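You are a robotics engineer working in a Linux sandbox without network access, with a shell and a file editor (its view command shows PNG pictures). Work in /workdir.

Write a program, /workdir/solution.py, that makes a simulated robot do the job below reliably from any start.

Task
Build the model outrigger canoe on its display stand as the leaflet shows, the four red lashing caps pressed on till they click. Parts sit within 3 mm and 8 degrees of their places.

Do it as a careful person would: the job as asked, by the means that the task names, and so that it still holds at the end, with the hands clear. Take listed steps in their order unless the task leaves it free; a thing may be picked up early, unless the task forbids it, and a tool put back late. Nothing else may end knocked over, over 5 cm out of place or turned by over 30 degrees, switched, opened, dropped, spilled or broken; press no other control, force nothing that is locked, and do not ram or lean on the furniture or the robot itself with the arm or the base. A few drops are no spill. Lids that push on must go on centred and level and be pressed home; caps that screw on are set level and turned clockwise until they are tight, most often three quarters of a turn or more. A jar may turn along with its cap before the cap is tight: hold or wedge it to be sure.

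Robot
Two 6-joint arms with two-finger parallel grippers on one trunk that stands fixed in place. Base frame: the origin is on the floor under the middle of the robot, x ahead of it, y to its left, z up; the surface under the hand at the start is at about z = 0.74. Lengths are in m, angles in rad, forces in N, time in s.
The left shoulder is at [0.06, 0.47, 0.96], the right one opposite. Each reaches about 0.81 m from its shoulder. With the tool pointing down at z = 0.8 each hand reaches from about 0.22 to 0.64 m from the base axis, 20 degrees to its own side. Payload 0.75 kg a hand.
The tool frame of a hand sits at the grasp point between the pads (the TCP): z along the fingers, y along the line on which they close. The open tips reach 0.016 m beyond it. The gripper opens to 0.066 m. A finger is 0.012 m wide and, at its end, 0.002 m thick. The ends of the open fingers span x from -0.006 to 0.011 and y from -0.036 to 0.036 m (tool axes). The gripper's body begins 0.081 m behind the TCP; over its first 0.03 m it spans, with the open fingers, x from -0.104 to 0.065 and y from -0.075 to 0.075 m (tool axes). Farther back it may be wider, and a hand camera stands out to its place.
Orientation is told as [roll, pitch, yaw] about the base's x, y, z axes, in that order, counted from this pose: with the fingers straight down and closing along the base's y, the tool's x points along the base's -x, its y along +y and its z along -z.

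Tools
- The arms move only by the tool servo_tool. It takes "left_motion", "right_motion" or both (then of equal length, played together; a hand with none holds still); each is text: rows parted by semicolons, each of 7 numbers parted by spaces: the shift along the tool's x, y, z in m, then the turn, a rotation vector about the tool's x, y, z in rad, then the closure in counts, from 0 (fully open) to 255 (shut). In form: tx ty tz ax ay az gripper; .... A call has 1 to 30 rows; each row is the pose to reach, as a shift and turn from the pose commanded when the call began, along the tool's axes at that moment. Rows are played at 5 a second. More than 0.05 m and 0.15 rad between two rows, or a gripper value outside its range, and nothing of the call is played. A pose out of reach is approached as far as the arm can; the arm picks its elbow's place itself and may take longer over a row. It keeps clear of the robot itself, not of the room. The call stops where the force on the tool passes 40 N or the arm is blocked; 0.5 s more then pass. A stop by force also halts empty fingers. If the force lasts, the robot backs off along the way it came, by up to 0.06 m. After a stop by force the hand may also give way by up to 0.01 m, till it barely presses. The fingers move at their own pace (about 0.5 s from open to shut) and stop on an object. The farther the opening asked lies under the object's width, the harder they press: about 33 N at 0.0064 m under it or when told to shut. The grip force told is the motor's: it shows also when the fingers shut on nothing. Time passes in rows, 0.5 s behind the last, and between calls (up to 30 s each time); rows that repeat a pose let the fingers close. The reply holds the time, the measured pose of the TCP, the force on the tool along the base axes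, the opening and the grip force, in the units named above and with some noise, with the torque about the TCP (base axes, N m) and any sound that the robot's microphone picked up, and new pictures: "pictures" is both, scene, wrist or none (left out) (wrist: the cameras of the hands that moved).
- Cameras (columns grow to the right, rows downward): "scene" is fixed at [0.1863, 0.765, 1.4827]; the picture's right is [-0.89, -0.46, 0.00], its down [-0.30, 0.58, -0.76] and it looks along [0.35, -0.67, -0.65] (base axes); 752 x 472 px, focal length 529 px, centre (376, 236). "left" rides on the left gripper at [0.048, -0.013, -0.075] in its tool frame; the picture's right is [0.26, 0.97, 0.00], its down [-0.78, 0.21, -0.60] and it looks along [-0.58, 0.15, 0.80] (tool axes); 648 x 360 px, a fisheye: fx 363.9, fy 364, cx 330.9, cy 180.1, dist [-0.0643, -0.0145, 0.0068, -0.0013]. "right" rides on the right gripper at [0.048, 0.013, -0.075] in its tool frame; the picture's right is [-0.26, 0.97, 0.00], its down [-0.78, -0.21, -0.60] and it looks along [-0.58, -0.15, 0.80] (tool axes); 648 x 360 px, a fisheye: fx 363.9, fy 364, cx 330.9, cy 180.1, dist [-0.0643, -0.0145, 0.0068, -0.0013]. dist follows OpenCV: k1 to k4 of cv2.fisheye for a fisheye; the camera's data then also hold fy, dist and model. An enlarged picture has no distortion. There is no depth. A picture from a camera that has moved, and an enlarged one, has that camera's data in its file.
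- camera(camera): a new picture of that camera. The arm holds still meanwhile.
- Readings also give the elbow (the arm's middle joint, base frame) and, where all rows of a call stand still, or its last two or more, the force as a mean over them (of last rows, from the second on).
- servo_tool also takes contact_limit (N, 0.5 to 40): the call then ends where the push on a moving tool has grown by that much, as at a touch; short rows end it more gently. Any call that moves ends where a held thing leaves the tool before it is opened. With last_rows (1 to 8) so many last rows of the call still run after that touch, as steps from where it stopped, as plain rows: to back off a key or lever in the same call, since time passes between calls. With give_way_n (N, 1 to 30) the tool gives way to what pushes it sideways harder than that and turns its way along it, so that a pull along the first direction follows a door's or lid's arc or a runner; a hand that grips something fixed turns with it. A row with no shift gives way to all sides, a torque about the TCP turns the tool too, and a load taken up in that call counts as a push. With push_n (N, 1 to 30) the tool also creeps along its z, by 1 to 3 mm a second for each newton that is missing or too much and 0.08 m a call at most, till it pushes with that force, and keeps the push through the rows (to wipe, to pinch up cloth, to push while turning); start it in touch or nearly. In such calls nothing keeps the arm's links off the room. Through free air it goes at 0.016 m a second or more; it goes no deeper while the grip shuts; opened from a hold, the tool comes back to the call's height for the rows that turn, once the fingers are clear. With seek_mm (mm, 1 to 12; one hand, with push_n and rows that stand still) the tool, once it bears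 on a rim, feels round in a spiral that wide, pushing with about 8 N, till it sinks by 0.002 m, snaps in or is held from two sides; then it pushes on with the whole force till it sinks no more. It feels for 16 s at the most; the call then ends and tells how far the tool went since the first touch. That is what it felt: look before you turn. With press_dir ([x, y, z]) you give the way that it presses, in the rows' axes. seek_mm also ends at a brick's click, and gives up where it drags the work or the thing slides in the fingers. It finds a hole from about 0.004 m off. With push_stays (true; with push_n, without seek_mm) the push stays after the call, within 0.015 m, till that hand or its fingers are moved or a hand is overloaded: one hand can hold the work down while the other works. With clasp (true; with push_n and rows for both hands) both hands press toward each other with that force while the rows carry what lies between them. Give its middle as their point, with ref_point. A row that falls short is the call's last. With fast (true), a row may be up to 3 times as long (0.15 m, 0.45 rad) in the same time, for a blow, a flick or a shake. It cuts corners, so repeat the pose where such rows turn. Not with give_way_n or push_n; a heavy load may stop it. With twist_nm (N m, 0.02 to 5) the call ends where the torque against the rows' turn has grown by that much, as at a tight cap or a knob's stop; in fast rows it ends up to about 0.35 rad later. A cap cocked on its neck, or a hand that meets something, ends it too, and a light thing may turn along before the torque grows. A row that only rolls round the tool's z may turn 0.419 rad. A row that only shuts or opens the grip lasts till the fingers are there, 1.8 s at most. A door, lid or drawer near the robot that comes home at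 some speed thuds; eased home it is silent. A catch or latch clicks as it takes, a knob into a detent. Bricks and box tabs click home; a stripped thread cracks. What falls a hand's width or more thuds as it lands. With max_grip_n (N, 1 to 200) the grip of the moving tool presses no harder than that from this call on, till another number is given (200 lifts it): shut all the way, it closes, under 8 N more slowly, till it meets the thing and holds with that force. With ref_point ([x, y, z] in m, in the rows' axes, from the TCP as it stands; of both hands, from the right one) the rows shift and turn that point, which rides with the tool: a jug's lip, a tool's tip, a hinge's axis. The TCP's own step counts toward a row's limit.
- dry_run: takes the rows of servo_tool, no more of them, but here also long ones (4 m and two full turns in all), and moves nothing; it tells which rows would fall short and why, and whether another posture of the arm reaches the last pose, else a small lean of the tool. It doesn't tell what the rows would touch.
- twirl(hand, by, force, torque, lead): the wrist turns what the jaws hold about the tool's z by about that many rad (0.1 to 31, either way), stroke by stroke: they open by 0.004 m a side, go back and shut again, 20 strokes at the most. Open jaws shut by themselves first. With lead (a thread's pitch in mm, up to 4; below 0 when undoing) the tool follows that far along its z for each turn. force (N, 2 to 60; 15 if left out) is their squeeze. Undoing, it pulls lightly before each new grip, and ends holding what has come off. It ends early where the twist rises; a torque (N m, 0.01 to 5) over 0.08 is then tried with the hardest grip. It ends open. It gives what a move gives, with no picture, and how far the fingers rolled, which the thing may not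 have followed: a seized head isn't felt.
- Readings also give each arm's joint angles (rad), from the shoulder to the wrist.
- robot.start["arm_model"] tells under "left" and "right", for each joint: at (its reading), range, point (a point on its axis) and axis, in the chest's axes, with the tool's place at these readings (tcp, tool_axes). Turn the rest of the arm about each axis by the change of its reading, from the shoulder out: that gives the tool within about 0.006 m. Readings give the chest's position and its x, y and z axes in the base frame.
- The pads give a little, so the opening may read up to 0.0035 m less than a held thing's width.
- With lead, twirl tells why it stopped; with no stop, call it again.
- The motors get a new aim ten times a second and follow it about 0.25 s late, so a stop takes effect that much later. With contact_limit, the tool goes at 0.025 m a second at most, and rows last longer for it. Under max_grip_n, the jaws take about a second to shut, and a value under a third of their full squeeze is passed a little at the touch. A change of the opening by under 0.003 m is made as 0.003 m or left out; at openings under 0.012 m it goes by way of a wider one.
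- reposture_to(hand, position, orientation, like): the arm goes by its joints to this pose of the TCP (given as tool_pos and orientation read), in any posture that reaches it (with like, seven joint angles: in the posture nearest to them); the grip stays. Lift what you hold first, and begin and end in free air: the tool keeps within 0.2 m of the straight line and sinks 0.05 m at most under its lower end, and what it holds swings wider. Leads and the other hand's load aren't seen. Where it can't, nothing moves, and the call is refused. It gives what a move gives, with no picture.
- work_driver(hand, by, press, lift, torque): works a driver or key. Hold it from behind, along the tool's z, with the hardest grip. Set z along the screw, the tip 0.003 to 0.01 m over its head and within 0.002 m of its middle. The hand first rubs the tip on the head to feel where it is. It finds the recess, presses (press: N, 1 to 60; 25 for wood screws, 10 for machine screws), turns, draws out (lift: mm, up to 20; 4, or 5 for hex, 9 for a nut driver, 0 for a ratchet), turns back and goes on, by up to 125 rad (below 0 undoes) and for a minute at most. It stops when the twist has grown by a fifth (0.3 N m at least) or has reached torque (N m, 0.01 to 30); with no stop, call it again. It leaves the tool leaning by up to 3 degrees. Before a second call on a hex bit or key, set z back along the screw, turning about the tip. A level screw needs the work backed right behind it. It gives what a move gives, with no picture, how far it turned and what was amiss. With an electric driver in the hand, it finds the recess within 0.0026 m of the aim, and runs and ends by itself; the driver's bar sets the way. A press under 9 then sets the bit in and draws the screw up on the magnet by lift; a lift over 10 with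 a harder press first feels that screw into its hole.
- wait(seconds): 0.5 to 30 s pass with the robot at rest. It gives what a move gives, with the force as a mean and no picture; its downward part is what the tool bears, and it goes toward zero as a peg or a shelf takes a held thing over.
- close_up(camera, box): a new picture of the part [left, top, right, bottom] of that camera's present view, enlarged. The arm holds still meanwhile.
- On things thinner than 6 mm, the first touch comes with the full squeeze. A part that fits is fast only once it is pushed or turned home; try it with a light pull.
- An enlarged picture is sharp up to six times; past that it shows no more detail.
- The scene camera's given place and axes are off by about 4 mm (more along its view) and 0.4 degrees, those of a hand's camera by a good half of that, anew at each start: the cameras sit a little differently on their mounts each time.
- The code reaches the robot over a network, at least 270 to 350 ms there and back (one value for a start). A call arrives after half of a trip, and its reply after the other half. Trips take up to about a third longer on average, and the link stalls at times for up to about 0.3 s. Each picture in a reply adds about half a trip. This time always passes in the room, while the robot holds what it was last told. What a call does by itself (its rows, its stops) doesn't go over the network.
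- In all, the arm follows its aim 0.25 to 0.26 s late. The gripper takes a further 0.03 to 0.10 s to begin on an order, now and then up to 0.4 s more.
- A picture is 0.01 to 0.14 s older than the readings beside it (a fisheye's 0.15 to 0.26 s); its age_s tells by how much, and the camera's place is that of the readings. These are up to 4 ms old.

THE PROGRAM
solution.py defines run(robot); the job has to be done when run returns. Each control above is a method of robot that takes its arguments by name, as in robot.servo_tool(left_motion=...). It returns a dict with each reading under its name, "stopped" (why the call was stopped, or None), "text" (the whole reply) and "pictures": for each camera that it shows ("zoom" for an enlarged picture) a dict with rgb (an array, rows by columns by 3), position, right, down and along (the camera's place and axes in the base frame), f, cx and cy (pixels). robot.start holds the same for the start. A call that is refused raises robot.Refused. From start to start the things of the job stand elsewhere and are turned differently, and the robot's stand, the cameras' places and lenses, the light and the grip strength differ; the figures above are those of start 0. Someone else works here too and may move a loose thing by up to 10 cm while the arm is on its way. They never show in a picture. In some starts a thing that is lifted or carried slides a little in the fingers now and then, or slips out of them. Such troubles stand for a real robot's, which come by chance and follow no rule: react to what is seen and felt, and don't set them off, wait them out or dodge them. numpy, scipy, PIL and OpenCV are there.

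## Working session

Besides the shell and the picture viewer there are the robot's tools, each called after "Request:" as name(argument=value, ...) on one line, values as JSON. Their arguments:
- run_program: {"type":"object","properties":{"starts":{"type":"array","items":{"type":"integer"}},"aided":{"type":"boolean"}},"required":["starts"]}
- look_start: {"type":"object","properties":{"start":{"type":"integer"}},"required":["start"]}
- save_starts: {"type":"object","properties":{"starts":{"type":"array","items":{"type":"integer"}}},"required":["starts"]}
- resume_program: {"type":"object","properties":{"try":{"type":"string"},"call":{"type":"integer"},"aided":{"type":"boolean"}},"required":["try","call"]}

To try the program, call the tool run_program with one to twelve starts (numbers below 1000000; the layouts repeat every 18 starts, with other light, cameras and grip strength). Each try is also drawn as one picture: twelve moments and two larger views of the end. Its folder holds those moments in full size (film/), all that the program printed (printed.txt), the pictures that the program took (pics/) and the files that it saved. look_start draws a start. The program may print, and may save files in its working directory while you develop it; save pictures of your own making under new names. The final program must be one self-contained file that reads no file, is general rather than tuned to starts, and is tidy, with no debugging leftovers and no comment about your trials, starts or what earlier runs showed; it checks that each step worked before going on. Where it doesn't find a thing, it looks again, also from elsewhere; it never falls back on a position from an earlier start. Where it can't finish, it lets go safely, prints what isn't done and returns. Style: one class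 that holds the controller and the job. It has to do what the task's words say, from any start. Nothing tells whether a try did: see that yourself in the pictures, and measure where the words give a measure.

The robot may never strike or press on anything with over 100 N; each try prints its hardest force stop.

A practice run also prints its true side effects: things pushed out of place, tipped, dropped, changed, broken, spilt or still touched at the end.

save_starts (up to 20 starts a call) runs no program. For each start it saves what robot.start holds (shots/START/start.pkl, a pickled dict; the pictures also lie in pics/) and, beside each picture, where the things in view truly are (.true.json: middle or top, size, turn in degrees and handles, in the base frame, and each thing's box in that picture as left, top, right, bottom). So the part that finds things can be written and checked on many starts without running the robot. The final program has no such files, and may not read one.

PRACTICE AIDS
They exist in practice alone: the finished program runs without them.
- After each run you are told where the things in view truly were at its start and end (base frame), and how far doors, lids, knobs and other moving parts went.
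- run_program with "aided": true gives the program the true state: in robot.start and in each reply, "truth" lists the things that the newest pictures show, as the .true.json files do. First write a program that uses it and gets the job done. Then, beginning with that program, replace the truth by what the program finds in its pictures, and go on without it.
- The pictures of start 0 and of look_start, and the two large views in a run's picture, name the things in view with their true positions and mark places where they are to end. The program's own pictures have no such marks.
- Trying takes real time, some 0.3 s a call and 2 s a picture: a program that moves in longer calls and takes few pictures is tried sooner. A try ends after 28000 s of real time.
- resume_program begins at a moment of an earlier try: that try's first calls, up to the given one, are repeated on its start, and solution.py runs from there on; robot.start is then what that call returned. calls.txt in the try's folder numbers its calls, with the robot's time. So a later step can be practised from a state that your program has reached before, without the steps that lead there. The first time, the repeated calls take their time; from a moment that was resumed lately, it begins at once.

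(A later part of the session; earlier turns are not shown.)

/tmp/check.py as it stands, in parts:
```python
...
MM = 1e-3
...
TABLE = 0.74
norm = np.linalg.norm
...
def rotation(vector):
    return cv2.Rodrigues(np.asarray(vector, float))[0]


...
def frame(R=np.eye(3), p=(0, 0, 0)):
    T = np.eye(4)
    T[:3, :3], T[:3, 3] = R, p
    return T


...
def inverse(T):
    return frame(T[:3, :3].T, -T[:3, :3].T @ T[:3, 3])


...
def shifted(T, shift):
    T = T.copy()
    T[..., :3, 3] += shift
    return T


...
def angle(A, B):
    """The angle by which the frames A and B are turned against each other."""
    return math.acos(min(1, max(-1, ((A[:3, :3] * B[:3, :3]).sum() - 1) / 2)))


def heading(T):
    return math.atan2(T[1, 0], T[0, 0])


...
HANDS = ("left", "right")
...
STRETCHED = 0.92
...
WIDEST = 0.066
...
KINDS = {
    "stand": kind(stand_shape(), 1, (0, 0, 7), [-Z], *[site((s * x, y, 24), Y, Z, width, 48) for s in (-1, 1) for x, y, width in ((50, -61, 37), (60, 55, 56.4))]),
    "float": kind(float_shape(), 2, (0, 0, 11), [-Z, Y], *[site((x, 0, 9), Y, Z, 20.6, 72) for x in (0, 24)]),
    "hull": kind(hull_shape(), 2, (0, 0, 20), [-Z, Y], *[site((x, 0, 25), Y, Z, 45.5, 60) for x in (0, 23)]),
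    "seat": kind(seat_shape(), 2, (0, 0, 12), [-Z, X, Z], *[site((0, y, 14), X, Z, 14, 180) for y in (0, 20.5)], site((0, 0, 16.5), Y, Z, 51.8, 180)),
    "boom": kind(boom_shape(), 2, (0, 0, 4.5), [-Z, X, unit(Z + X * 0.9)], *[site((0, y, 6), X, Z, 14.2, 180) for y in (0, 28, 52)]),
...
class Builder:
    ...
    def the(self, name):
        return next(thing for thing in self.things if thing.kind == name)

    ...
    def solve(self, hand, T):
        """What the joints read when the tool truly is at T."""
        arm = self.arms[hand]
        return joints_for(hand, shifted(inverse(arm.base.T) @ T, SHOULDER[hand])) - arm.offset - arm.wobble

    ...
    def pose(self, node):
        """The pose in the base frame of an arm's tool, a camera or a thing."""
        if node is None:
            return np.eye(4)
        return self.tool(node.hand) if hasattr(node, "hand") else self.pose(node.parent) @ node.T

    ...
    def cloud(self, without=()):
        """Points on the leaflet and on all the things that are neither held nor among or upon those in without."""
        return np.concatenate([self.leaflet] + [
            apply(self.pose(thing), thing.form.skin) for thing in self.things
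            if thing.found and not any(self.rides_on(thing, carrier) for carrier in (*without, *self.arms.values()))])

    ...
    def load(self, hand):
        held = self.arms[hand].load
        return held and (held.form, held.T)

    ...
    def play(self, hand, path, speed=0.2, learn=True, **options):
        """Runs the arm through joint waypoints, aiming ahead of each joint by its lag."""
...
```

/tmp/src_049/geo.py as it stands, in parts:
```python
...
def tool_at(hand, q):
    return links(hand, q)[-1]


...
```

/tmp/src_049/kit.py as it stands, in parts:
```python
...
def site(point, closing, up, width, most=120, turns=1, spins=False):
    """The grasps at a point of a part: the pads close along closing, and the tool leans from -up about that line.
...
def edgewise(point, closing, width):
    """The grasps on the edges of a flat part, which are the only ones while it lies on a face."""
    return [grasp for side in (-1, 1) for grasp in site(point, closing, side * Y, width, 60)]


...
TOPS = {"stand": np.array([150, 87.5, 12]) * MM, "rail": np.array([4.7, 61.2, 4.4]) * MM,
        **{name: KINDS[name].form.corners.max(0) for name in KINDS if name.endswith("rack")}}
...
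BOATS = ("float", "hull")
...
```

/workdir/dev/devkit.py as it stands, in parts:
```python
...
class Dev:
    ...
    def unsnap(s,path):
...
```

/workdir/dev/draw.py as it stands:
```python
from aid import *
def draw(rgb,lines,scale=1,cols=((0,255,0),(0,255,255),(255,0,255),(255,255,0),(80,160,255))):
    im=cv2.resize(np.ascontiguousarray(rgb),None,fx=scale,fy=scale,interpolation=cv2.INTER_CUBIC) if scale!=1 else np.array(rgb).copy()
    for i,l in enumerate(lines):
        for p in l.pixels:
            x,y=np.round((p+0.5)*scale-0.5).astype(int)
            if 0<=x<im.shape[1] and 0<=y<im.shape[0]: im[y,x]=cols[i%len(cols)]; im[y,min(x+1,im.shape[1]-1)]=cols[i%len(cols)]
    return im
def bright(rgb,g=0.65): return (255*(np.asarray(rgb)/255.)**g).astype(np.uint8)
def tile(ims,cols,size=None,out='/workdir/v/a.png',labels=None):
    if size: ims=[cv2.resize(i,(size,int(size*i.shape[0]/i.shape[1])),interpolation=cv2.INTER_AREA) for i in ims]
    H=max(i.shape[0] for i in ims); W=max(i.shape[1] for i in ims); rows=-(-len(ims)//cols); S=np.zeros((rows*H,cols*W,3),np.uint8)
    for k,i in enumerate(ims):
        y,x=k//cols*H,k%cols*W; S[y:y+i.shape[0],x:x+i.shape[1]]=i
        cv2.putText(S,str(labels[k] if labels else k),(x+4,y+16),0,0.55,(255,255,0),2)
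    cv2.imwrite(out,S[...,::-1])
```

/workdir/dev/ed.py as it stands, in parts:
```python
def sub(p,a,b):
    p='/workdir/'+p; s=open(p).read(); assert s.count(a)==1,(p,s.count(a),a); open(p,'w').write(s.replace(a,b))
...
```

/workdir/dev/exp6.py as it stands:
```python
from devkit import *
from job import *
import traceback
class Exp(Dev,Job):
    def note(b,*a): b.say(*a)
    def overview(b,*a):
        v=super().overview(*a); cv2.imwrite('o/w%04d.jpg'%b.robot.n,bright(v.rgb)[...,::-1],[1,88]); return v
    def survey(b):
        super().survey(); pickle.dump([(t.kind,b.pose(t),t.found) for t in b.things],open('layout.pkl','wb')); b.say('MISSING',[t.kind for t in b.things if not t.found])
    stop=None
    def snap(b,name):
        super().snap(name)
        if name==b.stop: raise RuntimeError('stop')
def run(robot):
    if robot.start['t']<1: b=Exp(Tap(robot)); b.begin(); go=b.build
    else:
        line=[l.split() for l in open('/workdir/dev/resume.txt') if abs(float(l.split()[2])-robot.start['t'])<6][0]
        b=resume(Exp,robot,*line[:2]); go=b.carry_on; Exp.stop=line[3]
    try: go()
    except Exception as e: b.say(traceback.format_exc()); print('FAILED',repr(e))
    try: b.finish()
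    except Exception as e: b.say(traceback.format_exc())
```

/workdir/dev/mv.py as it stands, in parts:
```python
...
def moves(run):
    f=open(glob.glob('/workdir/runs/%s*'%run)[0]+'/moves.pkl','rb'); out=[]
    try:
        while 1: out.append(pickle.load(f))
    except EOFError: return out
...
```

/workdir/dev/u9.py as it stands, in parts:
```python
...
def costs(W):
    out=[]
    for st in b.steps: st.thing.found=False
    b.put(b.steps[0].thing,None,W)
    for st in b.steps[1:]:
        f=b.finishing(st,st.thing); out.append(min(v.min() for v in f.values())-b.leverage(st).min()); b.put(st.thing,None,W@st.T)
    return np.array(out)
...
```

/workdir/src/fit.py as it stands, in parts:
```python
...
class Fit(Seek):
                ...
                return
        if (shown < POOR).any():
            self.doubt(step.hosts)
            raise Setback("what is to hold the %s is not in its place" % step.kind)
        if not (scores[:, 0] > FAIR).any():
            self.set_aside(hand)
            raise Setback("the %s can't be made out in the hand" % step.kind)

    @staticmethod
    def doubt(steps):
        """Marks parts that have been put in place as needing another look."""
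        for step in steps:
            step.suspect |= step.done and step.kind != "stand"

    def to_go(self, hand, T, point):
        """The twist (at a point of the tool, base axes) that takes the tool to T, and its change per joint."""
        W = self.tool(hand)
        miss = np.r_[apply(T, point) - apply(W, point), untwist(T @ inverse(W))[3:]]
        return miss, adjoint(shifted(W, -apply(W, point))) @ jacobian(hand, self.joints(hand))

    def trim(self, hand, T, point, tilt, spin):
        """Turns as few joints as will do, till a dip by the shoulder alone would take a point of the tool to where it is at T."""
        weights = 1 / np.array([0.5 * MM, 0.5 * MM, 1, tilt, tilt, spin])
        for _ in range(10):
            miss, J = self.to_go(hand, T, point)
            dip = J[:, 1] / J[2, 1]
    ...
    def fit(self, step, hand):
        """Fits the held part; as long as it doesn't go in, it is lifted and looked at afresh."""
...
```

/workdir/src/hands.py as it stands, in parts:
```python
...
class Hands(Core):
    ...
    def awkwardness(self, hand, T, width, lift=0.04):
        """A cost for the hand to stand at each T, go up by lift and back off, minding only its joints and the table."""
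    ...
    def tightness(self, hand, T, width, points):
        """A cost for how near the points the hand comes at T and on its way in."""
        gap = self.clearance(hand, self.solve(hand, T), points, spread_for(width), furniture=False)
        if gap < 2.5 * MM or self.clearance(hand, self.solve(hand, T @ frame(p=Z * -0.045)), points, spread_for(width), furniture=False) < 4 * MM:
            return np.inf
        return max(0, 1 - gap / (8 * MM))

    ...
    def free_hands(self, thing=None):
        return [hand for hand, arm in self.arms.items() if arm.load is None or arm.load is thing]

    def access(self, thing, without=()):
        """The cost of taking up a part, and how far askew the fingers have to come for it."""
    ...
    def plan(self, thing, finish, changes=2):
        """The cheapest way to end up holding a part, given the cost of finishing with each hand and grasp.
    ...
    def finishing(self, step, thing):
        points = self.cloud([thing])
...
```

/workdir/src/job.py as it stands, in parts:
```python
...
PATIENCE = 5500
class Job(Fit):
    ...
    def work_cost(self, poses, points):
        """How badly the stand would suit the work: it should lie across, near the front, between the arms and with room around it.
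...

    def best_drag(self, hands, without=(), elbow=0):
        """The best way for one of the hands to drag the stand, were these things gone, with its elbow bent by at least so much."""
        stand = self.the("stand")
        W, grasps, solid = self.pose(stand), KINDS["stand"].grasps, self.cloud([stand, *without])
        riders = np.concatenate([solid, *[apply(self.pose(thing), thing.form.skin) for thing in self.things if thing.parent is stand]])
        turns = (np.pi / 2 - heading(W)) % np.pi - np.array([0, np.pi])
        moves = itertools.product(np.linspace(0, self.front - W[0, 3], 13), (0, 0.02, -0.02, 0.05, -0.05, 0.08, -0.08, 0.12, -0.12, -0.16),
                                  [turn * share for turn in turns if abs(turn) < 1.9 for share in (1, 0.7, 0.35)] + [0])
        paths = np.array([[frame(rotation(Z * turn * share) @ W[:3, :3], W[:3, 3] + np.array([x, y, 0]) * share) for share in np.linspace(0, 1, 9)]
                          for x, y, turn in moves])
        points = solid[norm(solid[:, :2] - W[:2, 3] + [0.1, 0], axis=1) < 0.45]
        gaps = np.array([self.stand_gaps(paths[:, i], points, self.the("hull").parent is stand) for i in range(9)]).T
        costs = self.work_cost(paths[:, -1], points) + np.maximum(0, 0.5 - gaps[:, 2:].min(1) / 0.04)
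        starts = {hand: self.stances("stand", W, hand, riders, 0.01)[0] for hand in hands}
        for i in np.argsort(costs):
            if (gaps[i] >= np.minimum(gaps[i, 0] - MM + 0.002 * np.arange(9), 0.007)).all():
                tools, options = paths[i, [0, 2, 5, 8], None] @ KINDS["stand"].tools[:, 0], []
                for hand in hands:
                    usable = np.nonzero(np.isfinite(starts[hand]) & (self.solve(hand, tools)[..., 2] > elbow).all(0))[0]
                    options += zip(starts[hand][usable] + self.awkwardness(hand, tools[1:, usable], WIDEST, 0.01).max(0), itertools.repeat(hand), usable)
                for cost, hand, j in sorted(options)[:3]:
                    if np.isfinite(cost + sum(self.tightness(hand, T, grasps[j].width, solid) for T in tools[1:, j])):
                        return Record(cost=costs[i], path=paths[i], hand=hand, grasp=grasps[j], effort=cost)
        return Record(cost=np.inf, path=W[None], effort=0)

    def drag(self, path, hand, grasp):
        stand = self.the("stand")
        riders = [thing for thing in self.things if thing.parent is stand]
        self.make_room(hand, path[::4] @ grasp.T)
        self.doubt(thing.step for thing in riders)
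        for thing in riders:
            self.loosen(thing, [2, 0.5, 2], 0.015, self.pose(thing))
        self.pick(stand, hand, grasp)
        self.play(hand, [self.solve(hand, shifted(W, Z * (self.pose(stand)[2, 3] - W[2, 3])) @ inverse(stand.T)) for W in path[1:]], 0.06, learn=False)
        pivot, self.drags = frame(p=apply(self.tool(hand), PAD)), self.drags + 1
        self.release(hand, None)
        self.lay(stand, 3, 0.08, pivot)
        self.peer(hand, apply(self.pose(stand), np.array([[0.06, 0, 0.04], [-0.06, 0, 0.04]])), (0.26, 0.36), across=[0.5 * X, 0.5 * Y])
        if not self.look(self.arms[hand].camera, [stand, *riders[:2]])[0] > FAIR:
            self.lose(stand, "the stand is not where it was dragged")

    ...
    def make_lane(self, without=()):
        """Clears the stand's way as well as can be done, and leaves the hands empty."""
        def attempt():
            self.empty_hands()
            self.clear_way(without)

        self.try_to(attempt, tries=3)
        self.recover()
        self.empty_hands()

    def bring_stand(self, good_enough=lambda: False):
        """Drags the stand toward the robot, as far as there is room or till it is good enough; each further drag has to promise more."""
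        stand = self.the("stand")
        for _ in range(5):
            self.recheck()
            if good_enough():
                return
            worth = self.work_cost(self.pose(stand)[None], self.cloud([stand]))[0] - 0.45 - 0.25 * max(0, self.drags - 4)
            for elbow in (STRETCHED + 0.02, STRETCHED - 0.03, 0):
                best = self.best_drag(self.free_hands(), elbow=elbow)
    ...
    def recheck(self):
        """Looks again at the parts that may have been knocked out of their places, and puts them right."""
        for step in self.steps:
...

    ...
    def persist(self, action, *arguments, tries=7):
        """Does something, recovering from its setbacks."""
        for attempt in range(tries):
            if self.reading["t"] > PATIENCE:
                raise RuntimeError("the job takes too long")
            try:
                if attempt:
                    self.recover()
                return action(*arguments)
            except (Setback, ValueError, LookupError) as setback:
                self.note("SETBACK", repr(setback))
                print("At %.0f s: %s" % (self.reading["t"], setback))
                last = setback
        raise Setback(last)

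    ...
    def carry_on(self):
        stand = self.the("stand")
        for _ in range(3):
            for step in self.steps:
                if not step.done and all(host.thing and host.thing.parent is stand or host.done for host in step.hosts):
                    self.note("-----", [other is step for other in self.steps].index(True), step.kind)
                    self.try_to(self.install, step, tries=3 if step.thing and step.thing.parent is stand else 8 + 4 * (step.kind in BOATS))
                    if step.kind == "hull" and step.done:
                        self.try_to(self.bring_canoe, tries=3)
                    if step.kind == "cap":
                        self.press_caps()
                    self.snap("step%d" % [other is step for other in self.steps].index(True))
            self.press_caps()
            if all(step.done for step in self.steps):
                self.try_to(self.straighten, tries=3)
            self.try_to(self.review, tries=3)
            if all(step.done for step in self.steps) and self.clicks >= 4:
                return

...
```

View /workdir/runs/059_start113/film.png

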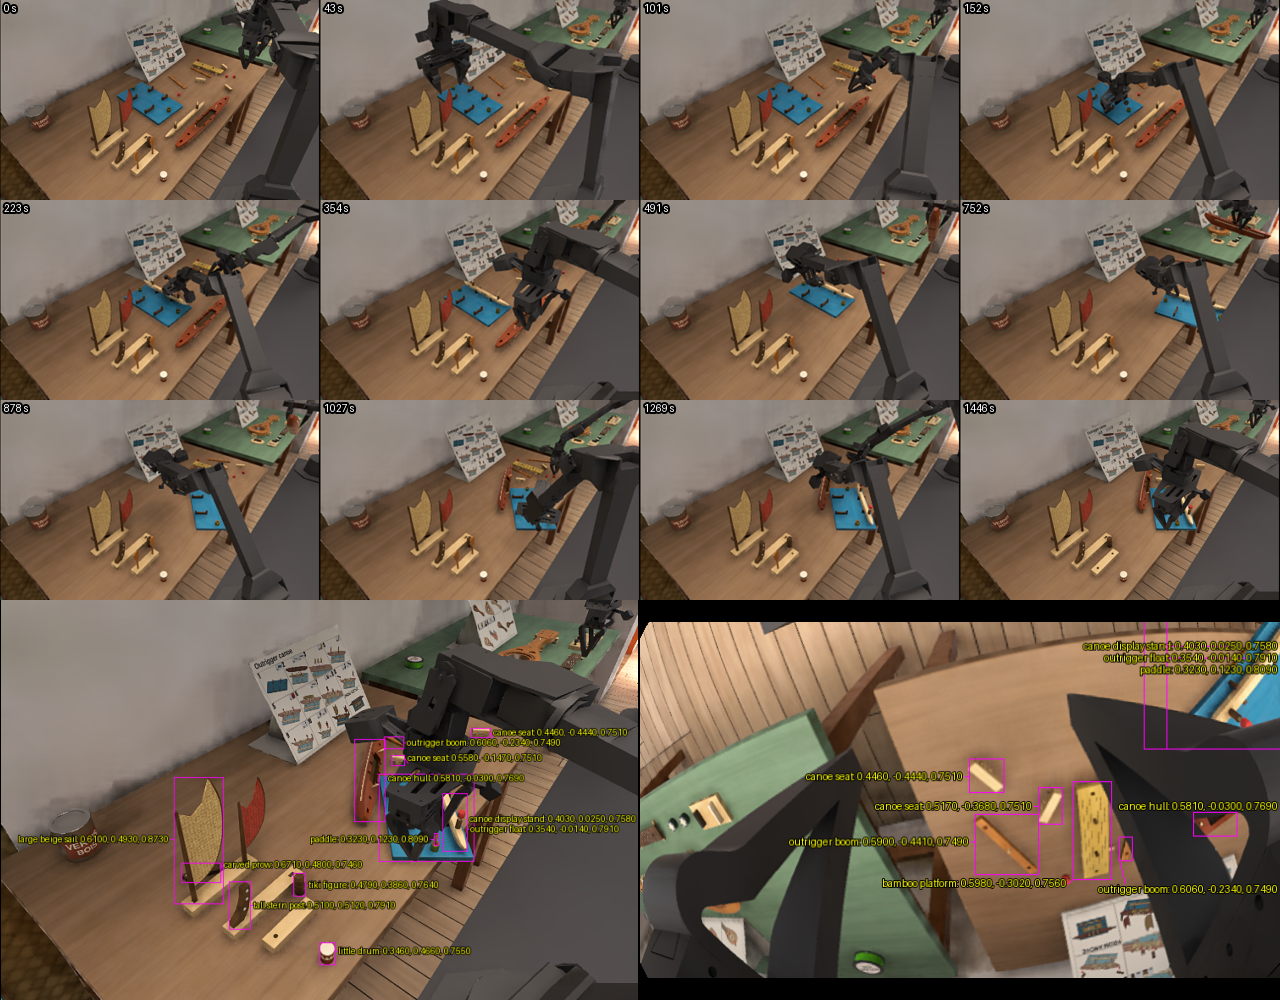

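```bash
cd /workdir; export PYTHONPATH=$PYTHONPATH:/workdir/dev; sed -n 1,60p dev/devkit.py | grep -n "moves" | cut -c1-260; python - <<'E'
import pickle, numpy as np
m=pickle.load(open('runs/059_start113/moves.pkl','rb'))
print(type(m),len(m)); 
x=m[0] if isinstance(m,list) else list(m.items())[0]
print(str(x)[:900])
E
```

```text
20:        finally: pickle.dump(dict(n=s.robot.n,hand=hand,q0=q0,a0=a0,aims=[joints_for(hand,a) for a in aims[-3:]],count=len(aims),q=s.joints(hand),F=s.reading[hand+'_contact_force'],T=s.reading[hand+'_ft_torque']),open('moves.pkl','ab'))
<class 'dict'> 9
('n', 2)
```

```bash
cd /workdir; export OMP_NUM_THREADS=1 OPENBLAS_NUM_THREADS=1 PYTHONPATH=$PYTHONPATH:/workdir/dev:/workdir/src; python - <<'E'
import pickle, numpy as np
from geo import *
from body import *
try:
    from core import *
except Exception as e: print(e)
f=open('runs/059_start113/moves.pkl','rb'); M={}
while True:
    try: d=pickle.load(f); M[d['n']]=d
    except EOFError: break
np.set_printoptions(precision=3,suppress=True,linewidth=200)
for n in (90,91,218,234,250,266,283,300,302,317,334,403,422):
    if n not in M: continue
    d=M[n]; A=tool_at(d['hand'],d['q0']); B=tool_at(d['hand'],d['q']); C=tool_at(d['hand'],d['aims'][-1])
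    rv=Rotation.from_matrix(B[:3,:3]@A[:3,:3].T).as_rotvec(); rc=Rotation.from_matrix(C[:3,:3]@A[:3,:3].T).as_rotvec()
    print(n,d['count'],'from',A[:3,3],'z',A[:3,2],'y',A[:3,1],'\n    moved',B[:3,3]-A[:3,3],'turn',rv,'| aim',C[:3,3]-A[:3,3],rc,'F',np.array(d['F']),np.array(d['T']))
E
grep -n "stand" runs/059_start113/log.txt | grep -v "sighted\|grip\|try\|examine" | head -5; ls runs/059_start113/pics | sed -n '1,400p' | awk -F_ '$1>=212 && $1<=226' | tr '\n' ' '
```

```text
90 15 from [0.608 0.237 0.782] z [ 0.424 -0.064 -0.903] y [ 0.119  0.993 -0.014] 
    moved [-0.042 -0.017 -0.001] turn [-0.001  0.003  0.011] | aim [-0.037 -0.027  0.028] [-0.028 -0.043 -0.01 ] F [18.2 -6.8 -1.9] [0.2  0.35 0.29]
91 2 from [0.566 0.221 0.782] z [ 0.422 -0.06  -0.905] y [ 0.108  0.994 -0.015] 
    moved [-0.002 -0.004  0.001] turn [-0.004  0.    -0.011] | aim [ 0.004 -0.011  0.028] [-0.027 -0.046 -0.021] F [14.9 -8.5 -7.4] [0.24 0.28 0.08]
218 37 from [0.571 0.219 0.78 ] z [ 0.23  -0.051 -0.972] y [ 0.098  0.995 -0.029] 
    moved [-0.035 -0.03   0.002] turn [ 0.016 -0.023 -0.414] | aim [-0.119 -0.167  0.007] [ 0.028 -0.073 -1.502] F [ 1.6 -1.5 -0.7] [-0.02 -0.06 -0.02]
234 38 from [0.549 0.162 0.777] z [ 0.229 -0.033 -0.973] y [ 0.037  0.999 -0.025] 
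    moved [-0.032 -0.015 -0.   ] turn [ 0.005 -0.016 -0.455] | aim [-0.098 -0.12   0.007] [ 0.023 -0.07  -1.567] F [-2.3  1.6  0.3] [-0.14 -0.03  0.02]
250 40 from [0.532 0.12  0.777] z [ 0.218 -0.033 -0.975] y [ 0.018  0.999 -0.03 ] 
    moved [-0.037  0.007 -0.001] turn [ 0.006 -0.027 -0.658] | aim [-0.08  -0.049  0.007] [ 0.019 -0.075 -1.584] F [-1.1  0.9 -0.7] [-0.13 -0.08  0.09]
266 38 from [0.506 0.094 0.777] z [ 0.217 -0.05  -0.975] y [ 0.098  0.995 -0.029] 
    moved [-0.019  0.017  0.   ] turn [ 0.011 -0.023 -0.543] | aim [-0.053 -0.024  0.008] [ 0.022 -0.072 -1.503] F [-0.5  1.4  0.3] [-0.28 -0.14 -0.01]
283 42 from [0.494 0.079 0.778] z [ 0.215 -0.063 -0.975] y [ 0.158  0.987 -0.029] 
    moved [-0.017  0.044  0.   ] turn [ 0.012 -0.031 -0.624] | aim [-0.041  0.042  0.007] [ 0.026 -0.08  -1.439] F [0.6 0.5 0.4] [0.03 0.13 0.02]
300 51 from [0.483 0.086 0.78 ] z [ 0.021 -0.046 -0.999] y [ 0.323  0.946 -0.037] 
    moved [-0.111 -0.055  0.   ] turn [-0.004  0.057  1.01 ] | aim [-0.144 -0.109  0.007] [-0.021  0.104  1.856] F [-0.3 -1.2  0.1] [-0.04  0.1   0.  ]
302 4 from [0.372 0.031 0.78 ] z [ 0.005 -0.036 -0.999] y [-0.631  0.776 -0.031] 
    moved [-0.001 -0.001  0.031] turn [-0.002 -0.004 -0.001] | aim [ 0.005 -0.008  0.062] [-0.049 -0.035 -0.003] F [0.  0.4 0.2] [-0.02  0.06  0.02]
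317 36 from [0.486 0.084 0.776] z [ 0.204 -0.007 -0.979] y [ 0.119 -0.992  0.031] 
    moved [-0.074  0.002  0.003] turn [-0.012  0.028  0.672] | aim [-0.148 -0.035  0.004] [-0.015  0.066  1.412] F [-2.9  3.8  0.2] [-0.12 -0.12 -0.02]
334 26 from [0.414 0.124 0.777] z [ 0.004 -0.041 -0.999] y [-0.548  0.836 -0.037] 
    moved [-0.063 -0.053 -0.   ] turn [-0.001  0.047  0.936] | aim [-0.074 -0.074  0.007] [-0.021  0.046  0.956] F [ 5.7 -5.6 -2. ] [0.28 0.11 0.5 ]
403 33 from [0.361 0.055 0.778] z [ 0.    -0.046 -0.999] y [-0.157  0.987 -0.045] 
    moved [-0.02   0.012 -0.001] turn [0.015 0.053 1.214] | aim [-0.022 -0.007  0.007] [-0.006  0.067  1.381] F [ 6.4 -6.2 -0.1] [0.24 0.03 0.42]
422 56 from [0.235 0.025 0.778] z [-0.008 -0.04  -0.999] y [-0.203  0.978 -0.038] 
    moved [0.157 0.046 0.   ] turn [-0.001 -0.064 -1.362] | aim [0.219 0.035 0.007] [ 0.008 -0.101 -1.809] F [-1.2  1.1  0.3] [-0.24 -0.01 -0.02]
3:[10 18s] confirm left stand [np.float64(0.69)] [669. 159. 758.]
128:[224 433s] confirm left stand [np.float64(0.69), np.float64(0.68)] [610. 107. 757.]
139:[238 458s] confirm scene stand [np.float64(0.73), np.float64(0.72)] [595.  66. 758.]
140:[240 463s] recheck stand True True
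151:[256 491s] confirm left stand [np.float64(0.75), np.float64(0.73)] [564.  36. 758.]
217_zoom.json 217_zoom.png 219_zoom.json 219_zoom.png 221_zoom.json 221_zoom.png 
```

```bash
cd /workdir; export OMP_NUM_THREADS=1 OPENBLAS_NUM_THREADS=1 PYTHONPATH=$PYTHONPATH:/workdir/dev:/workdir/src; sed -n 83,102p runs/059_start111/log.txt | cut -c1-200; ls runs/059_start111/*.pkl; grep -n "def float_shape" -A9 src/shapes.py | cut -c1-200; sed -n 1,19p src/kit.py | cut -c1-200; sed -n 50,72p src/kit.py | cut -c1-240; grep -n "def resume" -A14 dev/devkit.py | cut -c1-220; cat dev/resume.txt | tail -3; grep -n "def in_place" -A16 src/fit.py
```

```text
[91 148s] ----- 1 float
[91 148s] plan 1.03 left [0. 0. 9.] [-0.208  0.    -0.978] None
[93 153s]   sighted float [0.701]
[95 156s]   sighted float [0.793 0.839 0.786]
[97 159s] grip float left 19.4 20.6
   !! 99 servo_tool {'stopped in row 4 (left hand)': 'the held thing left the tool; the commanded pose is now the measured one', 'stopped': 'stopped in row 4 (left hand): the held thing left the tool;
[99 164s] SETBACK Setback('the left hand was stopped: stopped in row 4 (left hand): the held thing left the tool; the commanded pose is now the measured one')
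[101 166s] examine [454. 106. 748.] ['float']
[104 169s]   try float [0.451 0.934 1.   ]
[105 169s] confirm left float [np.float64(0.52), np.float64(0.48)] False
[105 169s] examine [517. 100. 748.] ['float']
[108 178s] examine [504.  25. 748.] ['float']
[109 178s]   try float [0.448 0.835 0.859]
[110 178s] confirm scene float [np.float64(0.57), np.float64(0.5)] False
[112 187s]   try float [0.462 0.948 1.   ]
[113 187s] confirm left float [np.float64(0.51), np.float64(0.59)] [496. 101. 755.]
[116 195s]   REGAIN float [0.53] [0.47] [  0.4   4.5   0.1  -8.7  26.9 -19.9]
[116 195s] recheck float True True
[116 195s] rake float right 0.105 0.10704059806699455
[116 195s] plan 3.44 left [ 0.  0. 50.] [ 0.951  0.    -0.309] handover
runs/059_start111/layout.pkl
runs/059_start111/moves.pkl
runs/059_start111/snap_step0_91.pkl
runs/059_start111/snap_step17_1183.pkl
runs/059_start111/snap_step17_1201.pkl
runs/059_start111/snap_step18_1201.pkl
runs/059_start111/snap_step1_1201.pkl
runs/059_start111/snap_step1_706.pkl
runs/059_start111/snap_step2_1140.pkl
runs/059_start111/snap_step2_1201.pkl
29:def float_shape():
30-    deck, post, top = 17.8, 5.7, 39.0
31-    stations = [(90, 10.5, 0), (115, 9.5, 0), (135, 6.8, 5.4), (150, 2.5, 11.5)]
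32-    pieces = [boat(stations, [(0.72, 0), (0.95, 0.19), (1, 0.74), (0.71, 1)], deck, "pale")]
33-    for x in (-85, 85):
34-        pieces += [lathe(x, 0, [(post, deck), (post, top)], "dark"), peg(x, 3.0, top, 59, "pale")]
35-    return shape(*pieces)
36-
37-
38-def seat_shape():
from body import *

# ------------------------------------------------------------------ the kit


def site(point, closing, up, width, most=120, turns=1, spins=False):
    """The grasps at a point of a part: the pads close along closing, and the tool leans from -up about that line.

    A part that is held by a round shaft spins easily in the fingers.
    """
    grasps = []
    for lean, flip, turn in itertools.product(np.radians(np.arange(-most, most + 1, 12)), (1, -1), range(turns)):
        spin = rotation(up * np.pi * turn / turns)
        y, z = spin @ unit(np.array(closing)) * flip, spin @ rotation(unit(np.array(closing)) * lean) @ -up
        R = np.c_[np.cross(y, z), y, z]
        grasps.append(Record(T=frame(R, np.array(point) * MM - R @ PAD), point=np.array(point) * MM, width=width * MM, spins=spins))
    return grasps


    "float": kind(float_shape(), 2, (0, 0, 11), [-Z, Y], *[site((x, 0, 9), Y, Z, 20.6, 72) for x in (0, 24)]),
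    "hull": kind(hull_shape(), 2, (0, 0, 20), [-Z, Y], *[site((x, 0, 25), Y, Z, 45.5, 60) for x in (0, 23)]),
    "seat": kind(seat_shape(), 2, (0, 0, 12), [-Z, X, Z], *[site((0, y, 14), X, Z, 14, 180) for y in (0, 20.5)], site((0, 0, 16.5), Y, Z, 51.8, 180)),
    "boom": kind(boom_shape(), 2, (0, 0, 4.5), [-Z, X, unit(Z + X * 0.9)], *[site((0, y, 6), X, Z, 14.2, 180) for y in (0, 28, 52)]),
    "cap": kind(cap_shape(), 24, (0, 0, 7.3), [-Z, Z, X], site((0, 0, 9.5), Y, Z, 15.6, 180)),
    "platform": kind(platform_shape(), 2, (0, 0, 4), [-Z, unit(Z + Y * 0.4)], *[site((x, 0, 6), Y, Z, 46, 72) for x in (0, 20, 60)]),
    "tiki": kind(tiki_shape(), 1, (0, 0, 24), [-Z, X, Y, -X, -Y], site((0, 0, 35), Y, Z, 21.6, 96, 8), site((0, 0, 9), Y, Z, 20.2, 120, 2)),
    "drum": kind(drum_shape(), 24, (0, 0, 16), [-Z, Z, X], site((0, 0, 19), Y, Z, 24.4, 180)),
    "prow": kind(prow_shape(), 1, (-20, 0, 9), [Y, -Y, -Z], *[site((x, 0, z), Y, Z, 11.6) for x, z in ((-6, 8), (-28, 12), (-52, 22))],
                 edgewise((-24, 0, 10.5), (0.27, 0, 0.96), 13.5), edgewise((-42, 0, 16), (0.45, 0, 0.89), 11.5)),
    "stern": kind(stern_shape(), 1, (15, 0, 26), [Y, -Y], *[site((x, 0, z), Y, Z, 11.6) for x, z in ((8, 14), (20, 36), (26, 62))],
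                  edgewise((21, 0, 38), (0.96, 0, -0.27), 17)),
    "paddle": kind(paddle_shape(), 2, (0, 0, 70), [Y], site((0, 0, 88), Y, Z, 4.2), site((0, 0, 50), Y, Z, 6.4, turns=4, spins=True)),
    "large_sail": kind(large_sail_shape(), 1, (25, 0, 125), [Y, -Y], *sail_sites(230, (75, 125, 195))),
    "small_sail": kind(small_sail_shape(), 1, (17, 0, 100), [Y, -Y], *sail_sites(170, (72, 102, 137))),
    "paddle_rack": kind(paddle_rack_shape(), 2, (0, 0, 2), [-Z]),
    "post_rack": kind(post_rack_shape(), 2, (0, 0, 2), [-Z]),
    "sail_rack": kind(sail_rack_shape(), 2, (0, 0, 2), [-Z]),
    "rail": kind(rail_shape(), 2, (0, 0, 2), [-Z]),
}


# The flat tops that a part may lie on: half their length, half their width and their height.
41:def resume(cls,robot,run,name):
42-    import glob
43-    b=cls.__new__(cls); b.robot=Tap(robot); b.unsnap(glob.glob('/workdir/runs/%s*/snap_%s*.pkl'%(run,name))[-1]); return b
44-if __name__=='__main__': sheet(sys.argv[1],eval(sys.argv[2]),*map(int,sys.argv[3:]))
050_start91 step19_ 1987 step20
050_start99 step19_ 1927 step20
050_start74 step5_289 531 step5
274:    def in_place(self, step):
275-        """Tells whether a part sits home; one that is down in its joints can't truly be beside them."""
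276-        goal, W, misses = self.goal(step), self.pose(step.thing), self.misses(step)
277-        turns = KINDS[step.kind].turns
278-        turned = min(angle(goal @ turn, W) for turn in turns) if len(turns) <= 2 else math.acos(min(1, goal[:3, 2] @ W[:3, 2]))
279-        return step.clicked or misses[:, 2].max() < 2.4 * MM and norm(misses, axis=1).max() < 4 * MM and turned < 0.125
280-
281-    def shows(self, step, hand):
282-        """Tells whether both hands' pictures show a part that has been left on the stand."""
283-        joint = frame(p=apply(self.pose(step.thing), step.points.mean(0)))
284-        self.loosen(step.thing, [0.7, 0.7, 1.5], 0.035 if len(step.points) == 1 else 0.015, joint)
285-        self.stir(step, 0.4, 0.002)
286-        return (self.make_sure(step, hand, step.thing.form.radius > LONG and len(step.points) == 1)[:, 0] > FAIR).any()
287-
288-    def carries(self, step):
289-        """Tells whether other parts have been put on a step's part."""
290-        return any(host is step and other.thing and other.thing.parent is self.the("stand") for other in self.steps for host in other.hosts)
```

View /workdir/runs/059_start111/film.png

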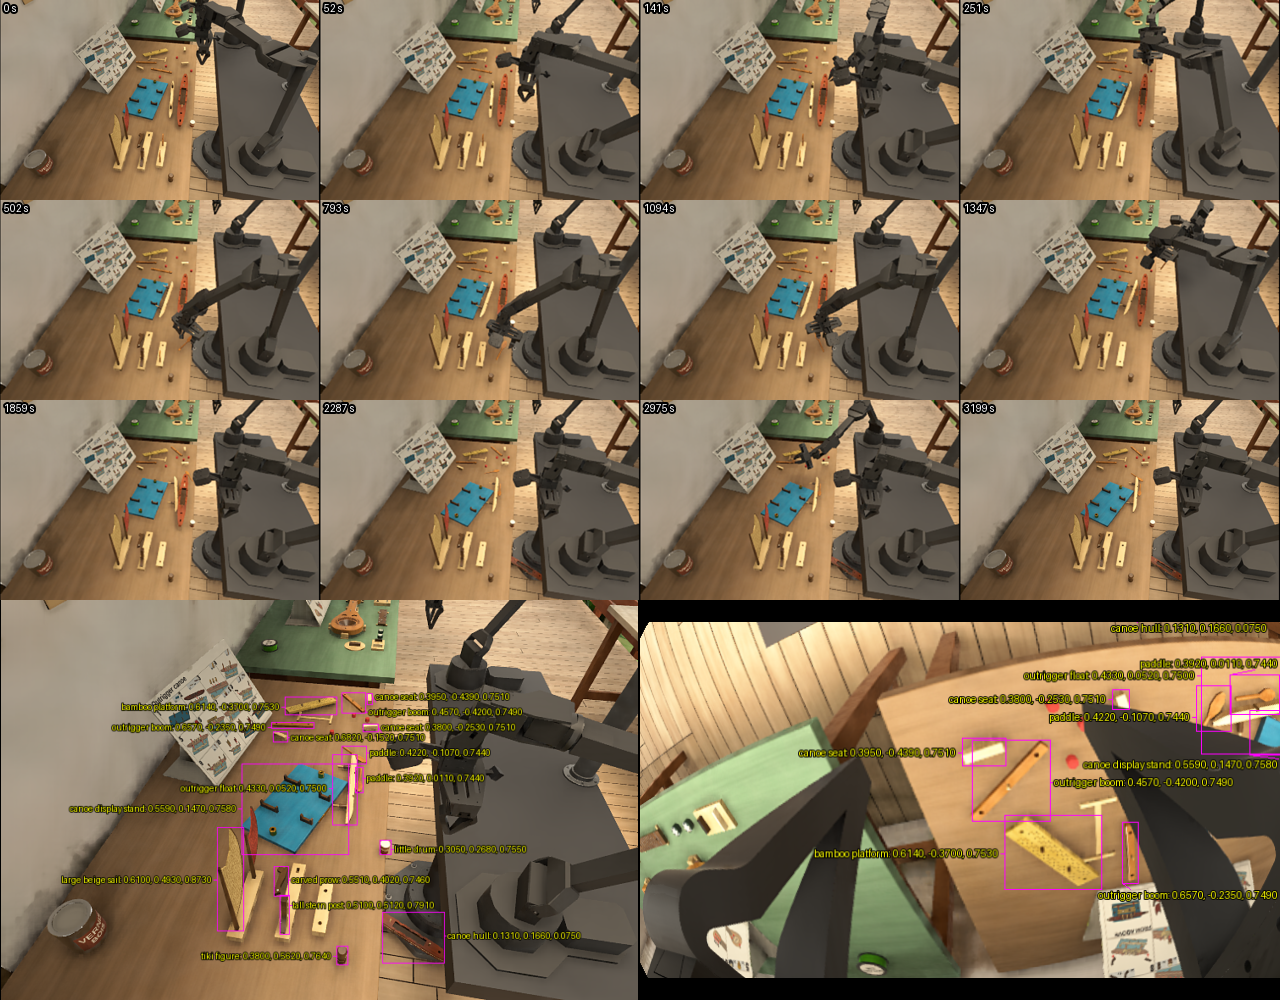

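```bash
cd /workdir; export OMP_NUM_THREADS=1 OPENBLAS_NUM_THREADS=1 PYTHONPATH=$PYTHONPATH:/workdir/dev:/workdir/src; cp -r src dev/src_059; python - <<'E'
from ed import *
sub('src/kit.py','''*[site((x, 0, 9), Y, Z, 20.6, 72) for x in (0, 24)]),''','''*[site((x, 0, 9), Y, Z, 20.6, 72) for x in (0, 24)], *[edgewise((x, 0, 9), Z, 17.8) for x in (0, 36)]),''')
sub('src/kit.py','''*[site((x, 0, 25), Y, Z, 45.5, 60) for x in (0, 23)]),''','''*[site((x, 0, 25), Y, Z, 45.5, 60) for x in (0, 23)],
                 *[site((x, 14 * side, 19.7), Z, side * Y, 39.4, 36) for x in (0, 23) for side in (-1, 1)]),''')
sub('src/job.py','''    def best_drag(self, hands, without=(), elbow=0):''','''    @staticmethod
    def wrench(paths, points):
        """For each path of the stand and each point that it is held at, how hard the table's friction twists it in the fingers, summed over its turn."""
        R, spin = paths[:, 1:, :3, :3], Rotation.from_matrix(paths[:, 1, :3, :3] @ paths[:, 0, :3, :3].transpose(0, 2, 1)).as_rotvec()[:, 2, None, None]
        step, radius = paths[:, 1, None, None, :3, 3] - paths[:, 0, None, None, :3, 3], norm(TOPS["stand"][:2])
        levers = np.cross(points @ R.transpose(0, 1, 3, 2), step)[..., 2]
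        twists = np.abs(radius * spin - levers / radius) / (np.hypot(norm(step, axis=-1), radius * spin) + 1e-9)
        return (np.abs(spin) * np.clip(2 * twists - 1, 0, 1)).sum(1)

    def best_drag(self, hands, without=(), elbow=0):''')
sub('src/job.py','''        for i in np.argsort(costs):
            if (gaps[i]''','''        wrenches = 1.5 * self.wrench(paths, np.array([grasp.point for grasp in grasps]))
        bounds = costs + np.where(np.isfinite(list(starts.values())).any(0), wrenches, np.inf).min(1)
        best = Record(cost=np.inf, rank=np.inf, path=W[None], effort=0)
        for i in np.argsort(bounds):
            if bounds[i] >= best.rank - 0.15:
                break
            if (gaps[i]''')
sub('src/job.py','''                    options += zip(starts[hand][usable] + self.awkwardness(hand, tools[1:, usable], WIDEST, 0.01).max(0), itertools.repeat(hand), usable)
                for cost, hand, j in sorted(options)[:3]:
                    if np.isfinite(cost + sum(self.tightness(hand, T, grasps[j].width, solid) for T in tools[1:, j])):
                        return Record(cost=costs[i], path=paths[i], hand=hand, grasp=grasps[j], effort=cost)
        return Record(cost=np.inf, path=W[None], effort=0)
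''','''                    efforts = starts[hand][usable] + self.awkwardness(hand, tools[1:, usable], WIDEST, 0.01).max(0)
                    options += zip(efforts + 2 * wrenches[i, usable], efforts, itertools.repeat(hand), usable)
                for _, effort, hand, j in sorted(options)[:3]:
                    rank = costs[i] + wrenches[i, j]
                    if rank < best.rank and np.isfinite(effort) and all(np.isfinite(self.tightness(hand, T, grasps[j].width, solid)) for T in tools[1:, j]):
                        best = Record(cost=costs[i], rank=rank, path=paths[i], hand=hand, grasp=grasps[j], effort=effort)
                        break
        return best
''')
sub('src/job.py','''    def drag(self, path, hand, grasp):
        stand = self.the("stand")
''','''    def drag(self, path, hand, grasp):
        """Drags the stand along a path; for a wide turn, the hand takes some of its weight off the table."""
        stand, lifts = self.the("stand"), 5 * MM * (angle(path[0], path[-1]) > 0.4) * np.r_[np.ones(len(path)), 0]
''')
sub('src/job.py','''        self.play(hand, [self.solve(hand, shifted(W, Z * (self.pose(stand)[2, 3] - W[2, 3])) @ inverse(stand.T)) for W in path[1:]], 0.06, learn=False)
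        pivot, self.drags''','''        poses = [shifted(W, Z * (self.pose(stand)[2, 3] - W[2, 3] + lift)) for W, lift in zip([self.pose(stand), *path[1:], path[-1]], lifts)]
        self.play(hand, [self.solve(hand, W @ inverse(stand.T)) for W in (poses if lifts.any() else poses[1:-1])], 0.06, learn=False)
        pivot, self.drags''')
sub('src/job.py','''        stand = self.the("stand")
        for _ in range(5):
            self.recheck()
            if good_enough():
                return
            worth = self.work_cost(self.pose(stand)[None], self.cloud([stand]))[0] - 0.45 - 0.25 * max(0, self.drags - 4)
            for elbow in (STRETCHED + 0.02, STRETCHED - 0.03, 0):
                best = self.best_drag(self.free_hands(), elbow=elbow)
                self.note("drag %.2f -> %.2f at %.2f" % (worth, best.cost, elbow))
                if best.cost < worth:
                    break
            else:
                return
            self.drag(best.path, best.hand, best.grasp)
''','''        def attempt():
            self.recheck()
            if not good_enough():
                worth = self.work_cost(self.pose(stand)[None], self.cloud([stand]))[0] - 0.45 - 0.25 * max(0, self.drags - 4)
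                for elbow in (STRETCHED + 0.02, STRETCHED - 0.03, 0):
                    best = self.best_drag(self.free_hands(), elbow=elbow)
                    self.note("drag %.2f -> %.2f at %.2f" % (worth, best.cost, elbow), best.rank, heading(best.path[0]), heading(best.path[-1]))
                    if best.cost < worth:
                        self.drag(best.path, best.hand, best.grasp)
                        return True
            return False

        stand = self.the("stand")
        for _ in range(5):
            if not self.persist(attempt, tries=3):
                return
''')
sub('src/job.py','''        for attempt in range(tries):
            if self.reading["t"] > PATIENCE:''','''        last = None
        for attempt in range(tries):
            if self.reading["t"] > PATIENCE:''')
sub('src/job.py','''                print("At %.0f s: %s" % (self.reading["t"], setback))
                last = setback
''','''                if str(setback) != last:
                    print("At %.0f s: %s" % (self.reading["t"], setback))
                last = str(setback)
''')
sub('src/job.py','''                    if step.kind == "hull" and step.done:
''','''                    if step.kind in BOATS and not (step.thing and step.thing.parent is stand):
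                        break
                    if step.kind == "hull" and step.done:
''')
sub('src/fit.py','''and turned < 0.125
''','''and turned < (0.1 if step.kind == "paddle" else 0.125)
''')
E
cat > dev/t21.py <<'E'
from exp6 import *
import glob,sys
np.set_printoptions(precision=3,suppress=True,linewidth=200)
class R:
    n=0
    start={}
def load(run,name):
    b=Exp.__new__(Exp); b.robot=R(); b.say=lambda *a: print(*a); b.unsnap(glob.glob('/workdir/runs/%s*/snap_%s*.pkl'%(run,name))[-1]); b.say=lambda *a: print(*a); return b
b=load('059_start111','step1_706'); f=b.the('float'); print(b.pose(f),f.found)
t=time.time(); print(b.access(f)); s=b.steps[1]; fin=b.finishing(s,f); print({h:v.min() for h,v in fin.items()})
for _ in range(3):
    c,h=b.plan(f,fin,3); print(c,h.hand,h.grasp.point,h.change and (h.change.taker and h.change.taker.point,h.change.T[:3,3]),time.time()-t)
b=load('059_start113','step1_133'); st=b.the('stand')
loose=[t for t in b.loose()]
for wo in ([b.the('hull')],loose):
  for hands in (['left'],['right']):
    t=time.time(); r=b.best_drag(hands,wo,STRETCHED+0.02); print(hands,r.cost,r.rank,heading(r.path[0]),heading(r.path[-1]),r.path[-1][:3,3],getattr(r,'grasp',None) and r.grasp.point,time.time()-t)
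E
cd dev; grep -n "def unsnap" -A8 devkit.py | cut -c1-200; python t21.py
```

```text
27:    def unsnap(s,path):
28-        class U(pickle.Unpickler):
29-            def persistent_load(p,k): return KINDS[k].form
30-        vars(s).update(U(open(path,'rb')).load()); s.robot.n=int(path.split('_')[-1][:-4]); s.begin()
31-        if not hasattr(s,'leaflet'):
32-            f=pickle.load(open('/workdir/dev/feet.pkl','rb'))[int(path.split('_start')[1].split('/')[0])%18]; s.leaflet=f[f[:,1]<0.2]
33-        vars(s).setdefault('drags',0)
34-        for t in s.things: vars(t).setdefault('propped',False); vars(t).setdefault('sought',0)
35-        for t in s.steps: vars(t).setdefault('attempts',0); vars(t).setdefault('failures',[]); vars(t).setdefault('suspect',False)
[[-0.036 -0.005  0.999  0.376]
 [-0.999 -0.007 -0.036 -0.006]
 [ 0.007 -1.    -0.005  0.751]
 [ 0.     0.     0.     1.   ]] False
(inf, 0)
{'left': np.float64(0.33719313921086036), 'right': np.float64(inf)}
inf left [0.    0.    0.009] None 5.09565281867981
inf left [0.    0.    0.009] None 9.777837991714478
inf left [0.    0.    0.009] None 14.289383172988892
['left'] 1.635387003372148 1.7151458162278161 -0.05914406094182415 1.5707963267948966 [0.396 0.11  0.74 ] [0.06  0.055 0.024] 0.9408690929412842
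['right'] inf inf -0.05914406094182415 -0.05914406094182415 [0.626 0.16  0.74 ] None 0.8721127510070801
['left'] 2.047414151208831e-05 0.13987374934378083 -0.05914406094182415 -1.5707963267948966 [ 0.396 -0.     0.74 ] [0.06  0.055 0.024] 0.6022465229034424
['right'] inf inf -0.05914406094182415 -0.05914406094182415 [0.626 0.16  0.74 ] None 0.612680196762085
```

```bash
cd /workdir/dev; export OMP_NUM_THREADS=1 OPENBLAS_NUM_THREADS=1 PYTHONPATH=$PYTHONPATH:/workdir/dev:/workdir/src; cat > t21.py <<'E'
from exp6 import *
import glob,sys
np.set_printoptions(precision=3,suppress=True,linewidth=200)
class R:
    n=0
    start={}
def load(run,name):
    b=Exp.__new__(Exp); b.robot=R(); b.unsnap(glob.glob('/workdir/runs/%s*/snap_%s*.pkl'%(run,name))[-1]); b.say=lambda *a: print(*a); return b
print(len(KINDS['float'].grasps),len(KINDS['hull'].grasps)); print(KINDS['float'].rests[1],KINDS['hull'].rests[1])
b=load('059_start111','step0_91'); f=b.the('float'); print(b.pose(f),f.found, b.pose(b.the('stand'))[:3,3], b.pose(b.the('hull'))[:3,3])
for name,s in (('float',b.steps[1]),('hull',b.steps[2])):
  f=b.the(name); T0=f.T.copy(); s.thing=f
  for dx,flip in ((0,0),(0,1),(0.02,0),(0.02,1),(0.04,0),(0.04,1)):
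    f.T=frame(rotation(Z*(heading(T0)+np.pi*flip)),[T0[0,3]+dx*(1 if name=='float' else -0.5),T0[1,3],TABLE])@KINDS[name].rests[1]
    t=time.time(); fin=b.finishing(b.steps[1] if name=='float' else s,f)
    if name=='hull': fin={h:np.where([abs(g.T[1,1])>0.9 for g in KINDS[name].grasps],0,np.inf) for h in HANDS}
    c,h=b.plan(f,fin,3); print(name,dx,flip,b.access(f),c,h.hand,h.grasp.point,h.change and (h.change.taker and h.change.taker.point,h.change.T[:3,3]),round(time.time()-t,1))
  f.T=T0
E
python t21.py
```

```text
81 83
[[ 1.     0.     0.     0.   ]
 [ 0.     0.054  0.999 -0.011]
 [ 0.    -0.999  0.054  0.01 ]
 [ 0.     0.     0.     1.   ]] [[ 1.     0.     0.     0.   ]
 [ 0.     0.092  0.996 -0.02 ]
 [ 0.    -0.996  0.092  0.02 ]
 [ 0.     0.     0.     1.   ]]
[[ 0.068  0.998  0.001  0.437]
 [-0.998  0.068 -0.001  0.098]
 [-0.001 -0.001  1.     0.74 ]
 [ 0.     0.     0.     1.   ]] True [0.582 0.109 0.741] [0.372 0.098 0.74 ]
float 0 0 (np.float64(0.11541425045630327), 0) 3.67836179559342 right [0.036 0.    0.009] (array([0.   , 0.   , 0.009]), array([0.271, 0.009, 0.96 ])) 4.6
float 0 1 (np.float64(0.001435131326223254), 0) 4.043775244292444 right [0.036 0.    0.009] (array([0.   , 0.   , 0.009]), array([0.382, 0.071, 0.953])) 4.2
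float 0.02 0 (np.float64(0.0014351313262234758), 0) 4.296271427294033 right [0.036 0.    0.009] (array([0.   , 0.   , 0.009]), array([ 0.277, -0.07 ,  1.03 ])) 4.7
float 0.02 1 (np.float64(0.001435131326223254), 0) 4.739090777915165 left [0.036 0.    0.009] (array([0.036, 0.   , 0.009]), array([ 0.329, -0.057,  0.962])) 4.6
float 0.04 0 (np.float64(0.37428861926511836), 0) 5.0660271030564585 left [0.036 0.    0.009] (array([0.036, 0.   , 0.009]), array([ 0.347, -0.007,  1.023])) 4.7
float 0.04 1 (inf, 0) inf left [0.    0.    0.009] None 4.9
hull 0 0 (np.float64(0.0042095490077662156), 0) 2.184636997764384 left [0.023 0.014 0.02 ] (array([0.023, 0.   , 0.025]), array([0.378, 0.102, 0.972])) 3.6
hull 0 1 (np.float64(0.0042095490077664385), 0) 2.188456669633775 left [0.023 0.014 0.02 ] (array([0.023, 0.   , 0.025]), array([0.29 , 0.14 , 1.023])) 3.2
hull 0.02 0 (np.float64(0.0042095490077662156), 0) 2.1934320501697733 left [0.023 0.014 0.02 ] (array([0.023, 0.   , 0.025]), array([0.291, 0.05 , 0.975])) 3.1
hull 0.02 1 (np.float64(0.0042095490077664385), 0) 2.1888690403099713 left [0.023 0.014 0.02 ] (array([0.023, 0.   , 0.025]), array([ 0.304, -0.117,  1.055])) 3.2
hull 0.04 0 (np.float64(0.0042095490077662156), 0) 2.1948458499360615 left [ 0.023 -0.014  0.02 ] (array([0.023, 0.   , 0.025]), array([0.367, 0.027, 1.006])) 3.3
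hull 0.04 1 (np.float64(0.0042095490077664385), 0) 2.18921376923464 left [0.023 0.014 0.02 ] (array([0.023, 0.   , 0.025]), array([0.297, 0.087, 0.955])) 3.2
```

```bash
cd /workdir; printf "059_start113 step1_133 240 step2\n059_start111 step0_91 148 step1\n" > dev/resume.txt; printf "import sys; sys.path.insert(0,'/workdir/dev')\nfrom exp6 import run\n" > solution.py; grep -n "^133 \|^91 " runs/059_start113/calls.txt runs/059_start111/calls.txt
```

```text
runs/059_start113/calls.txt:91:91 162.3 s servo_tool
runs/059_start113/calls.txt:133:133 241.3 s close_up
runs/059_start111/calls.txt:91:91 147.9 s close_up
runs/059_start111/calls.txt:133:133 251.0 s close_up
```

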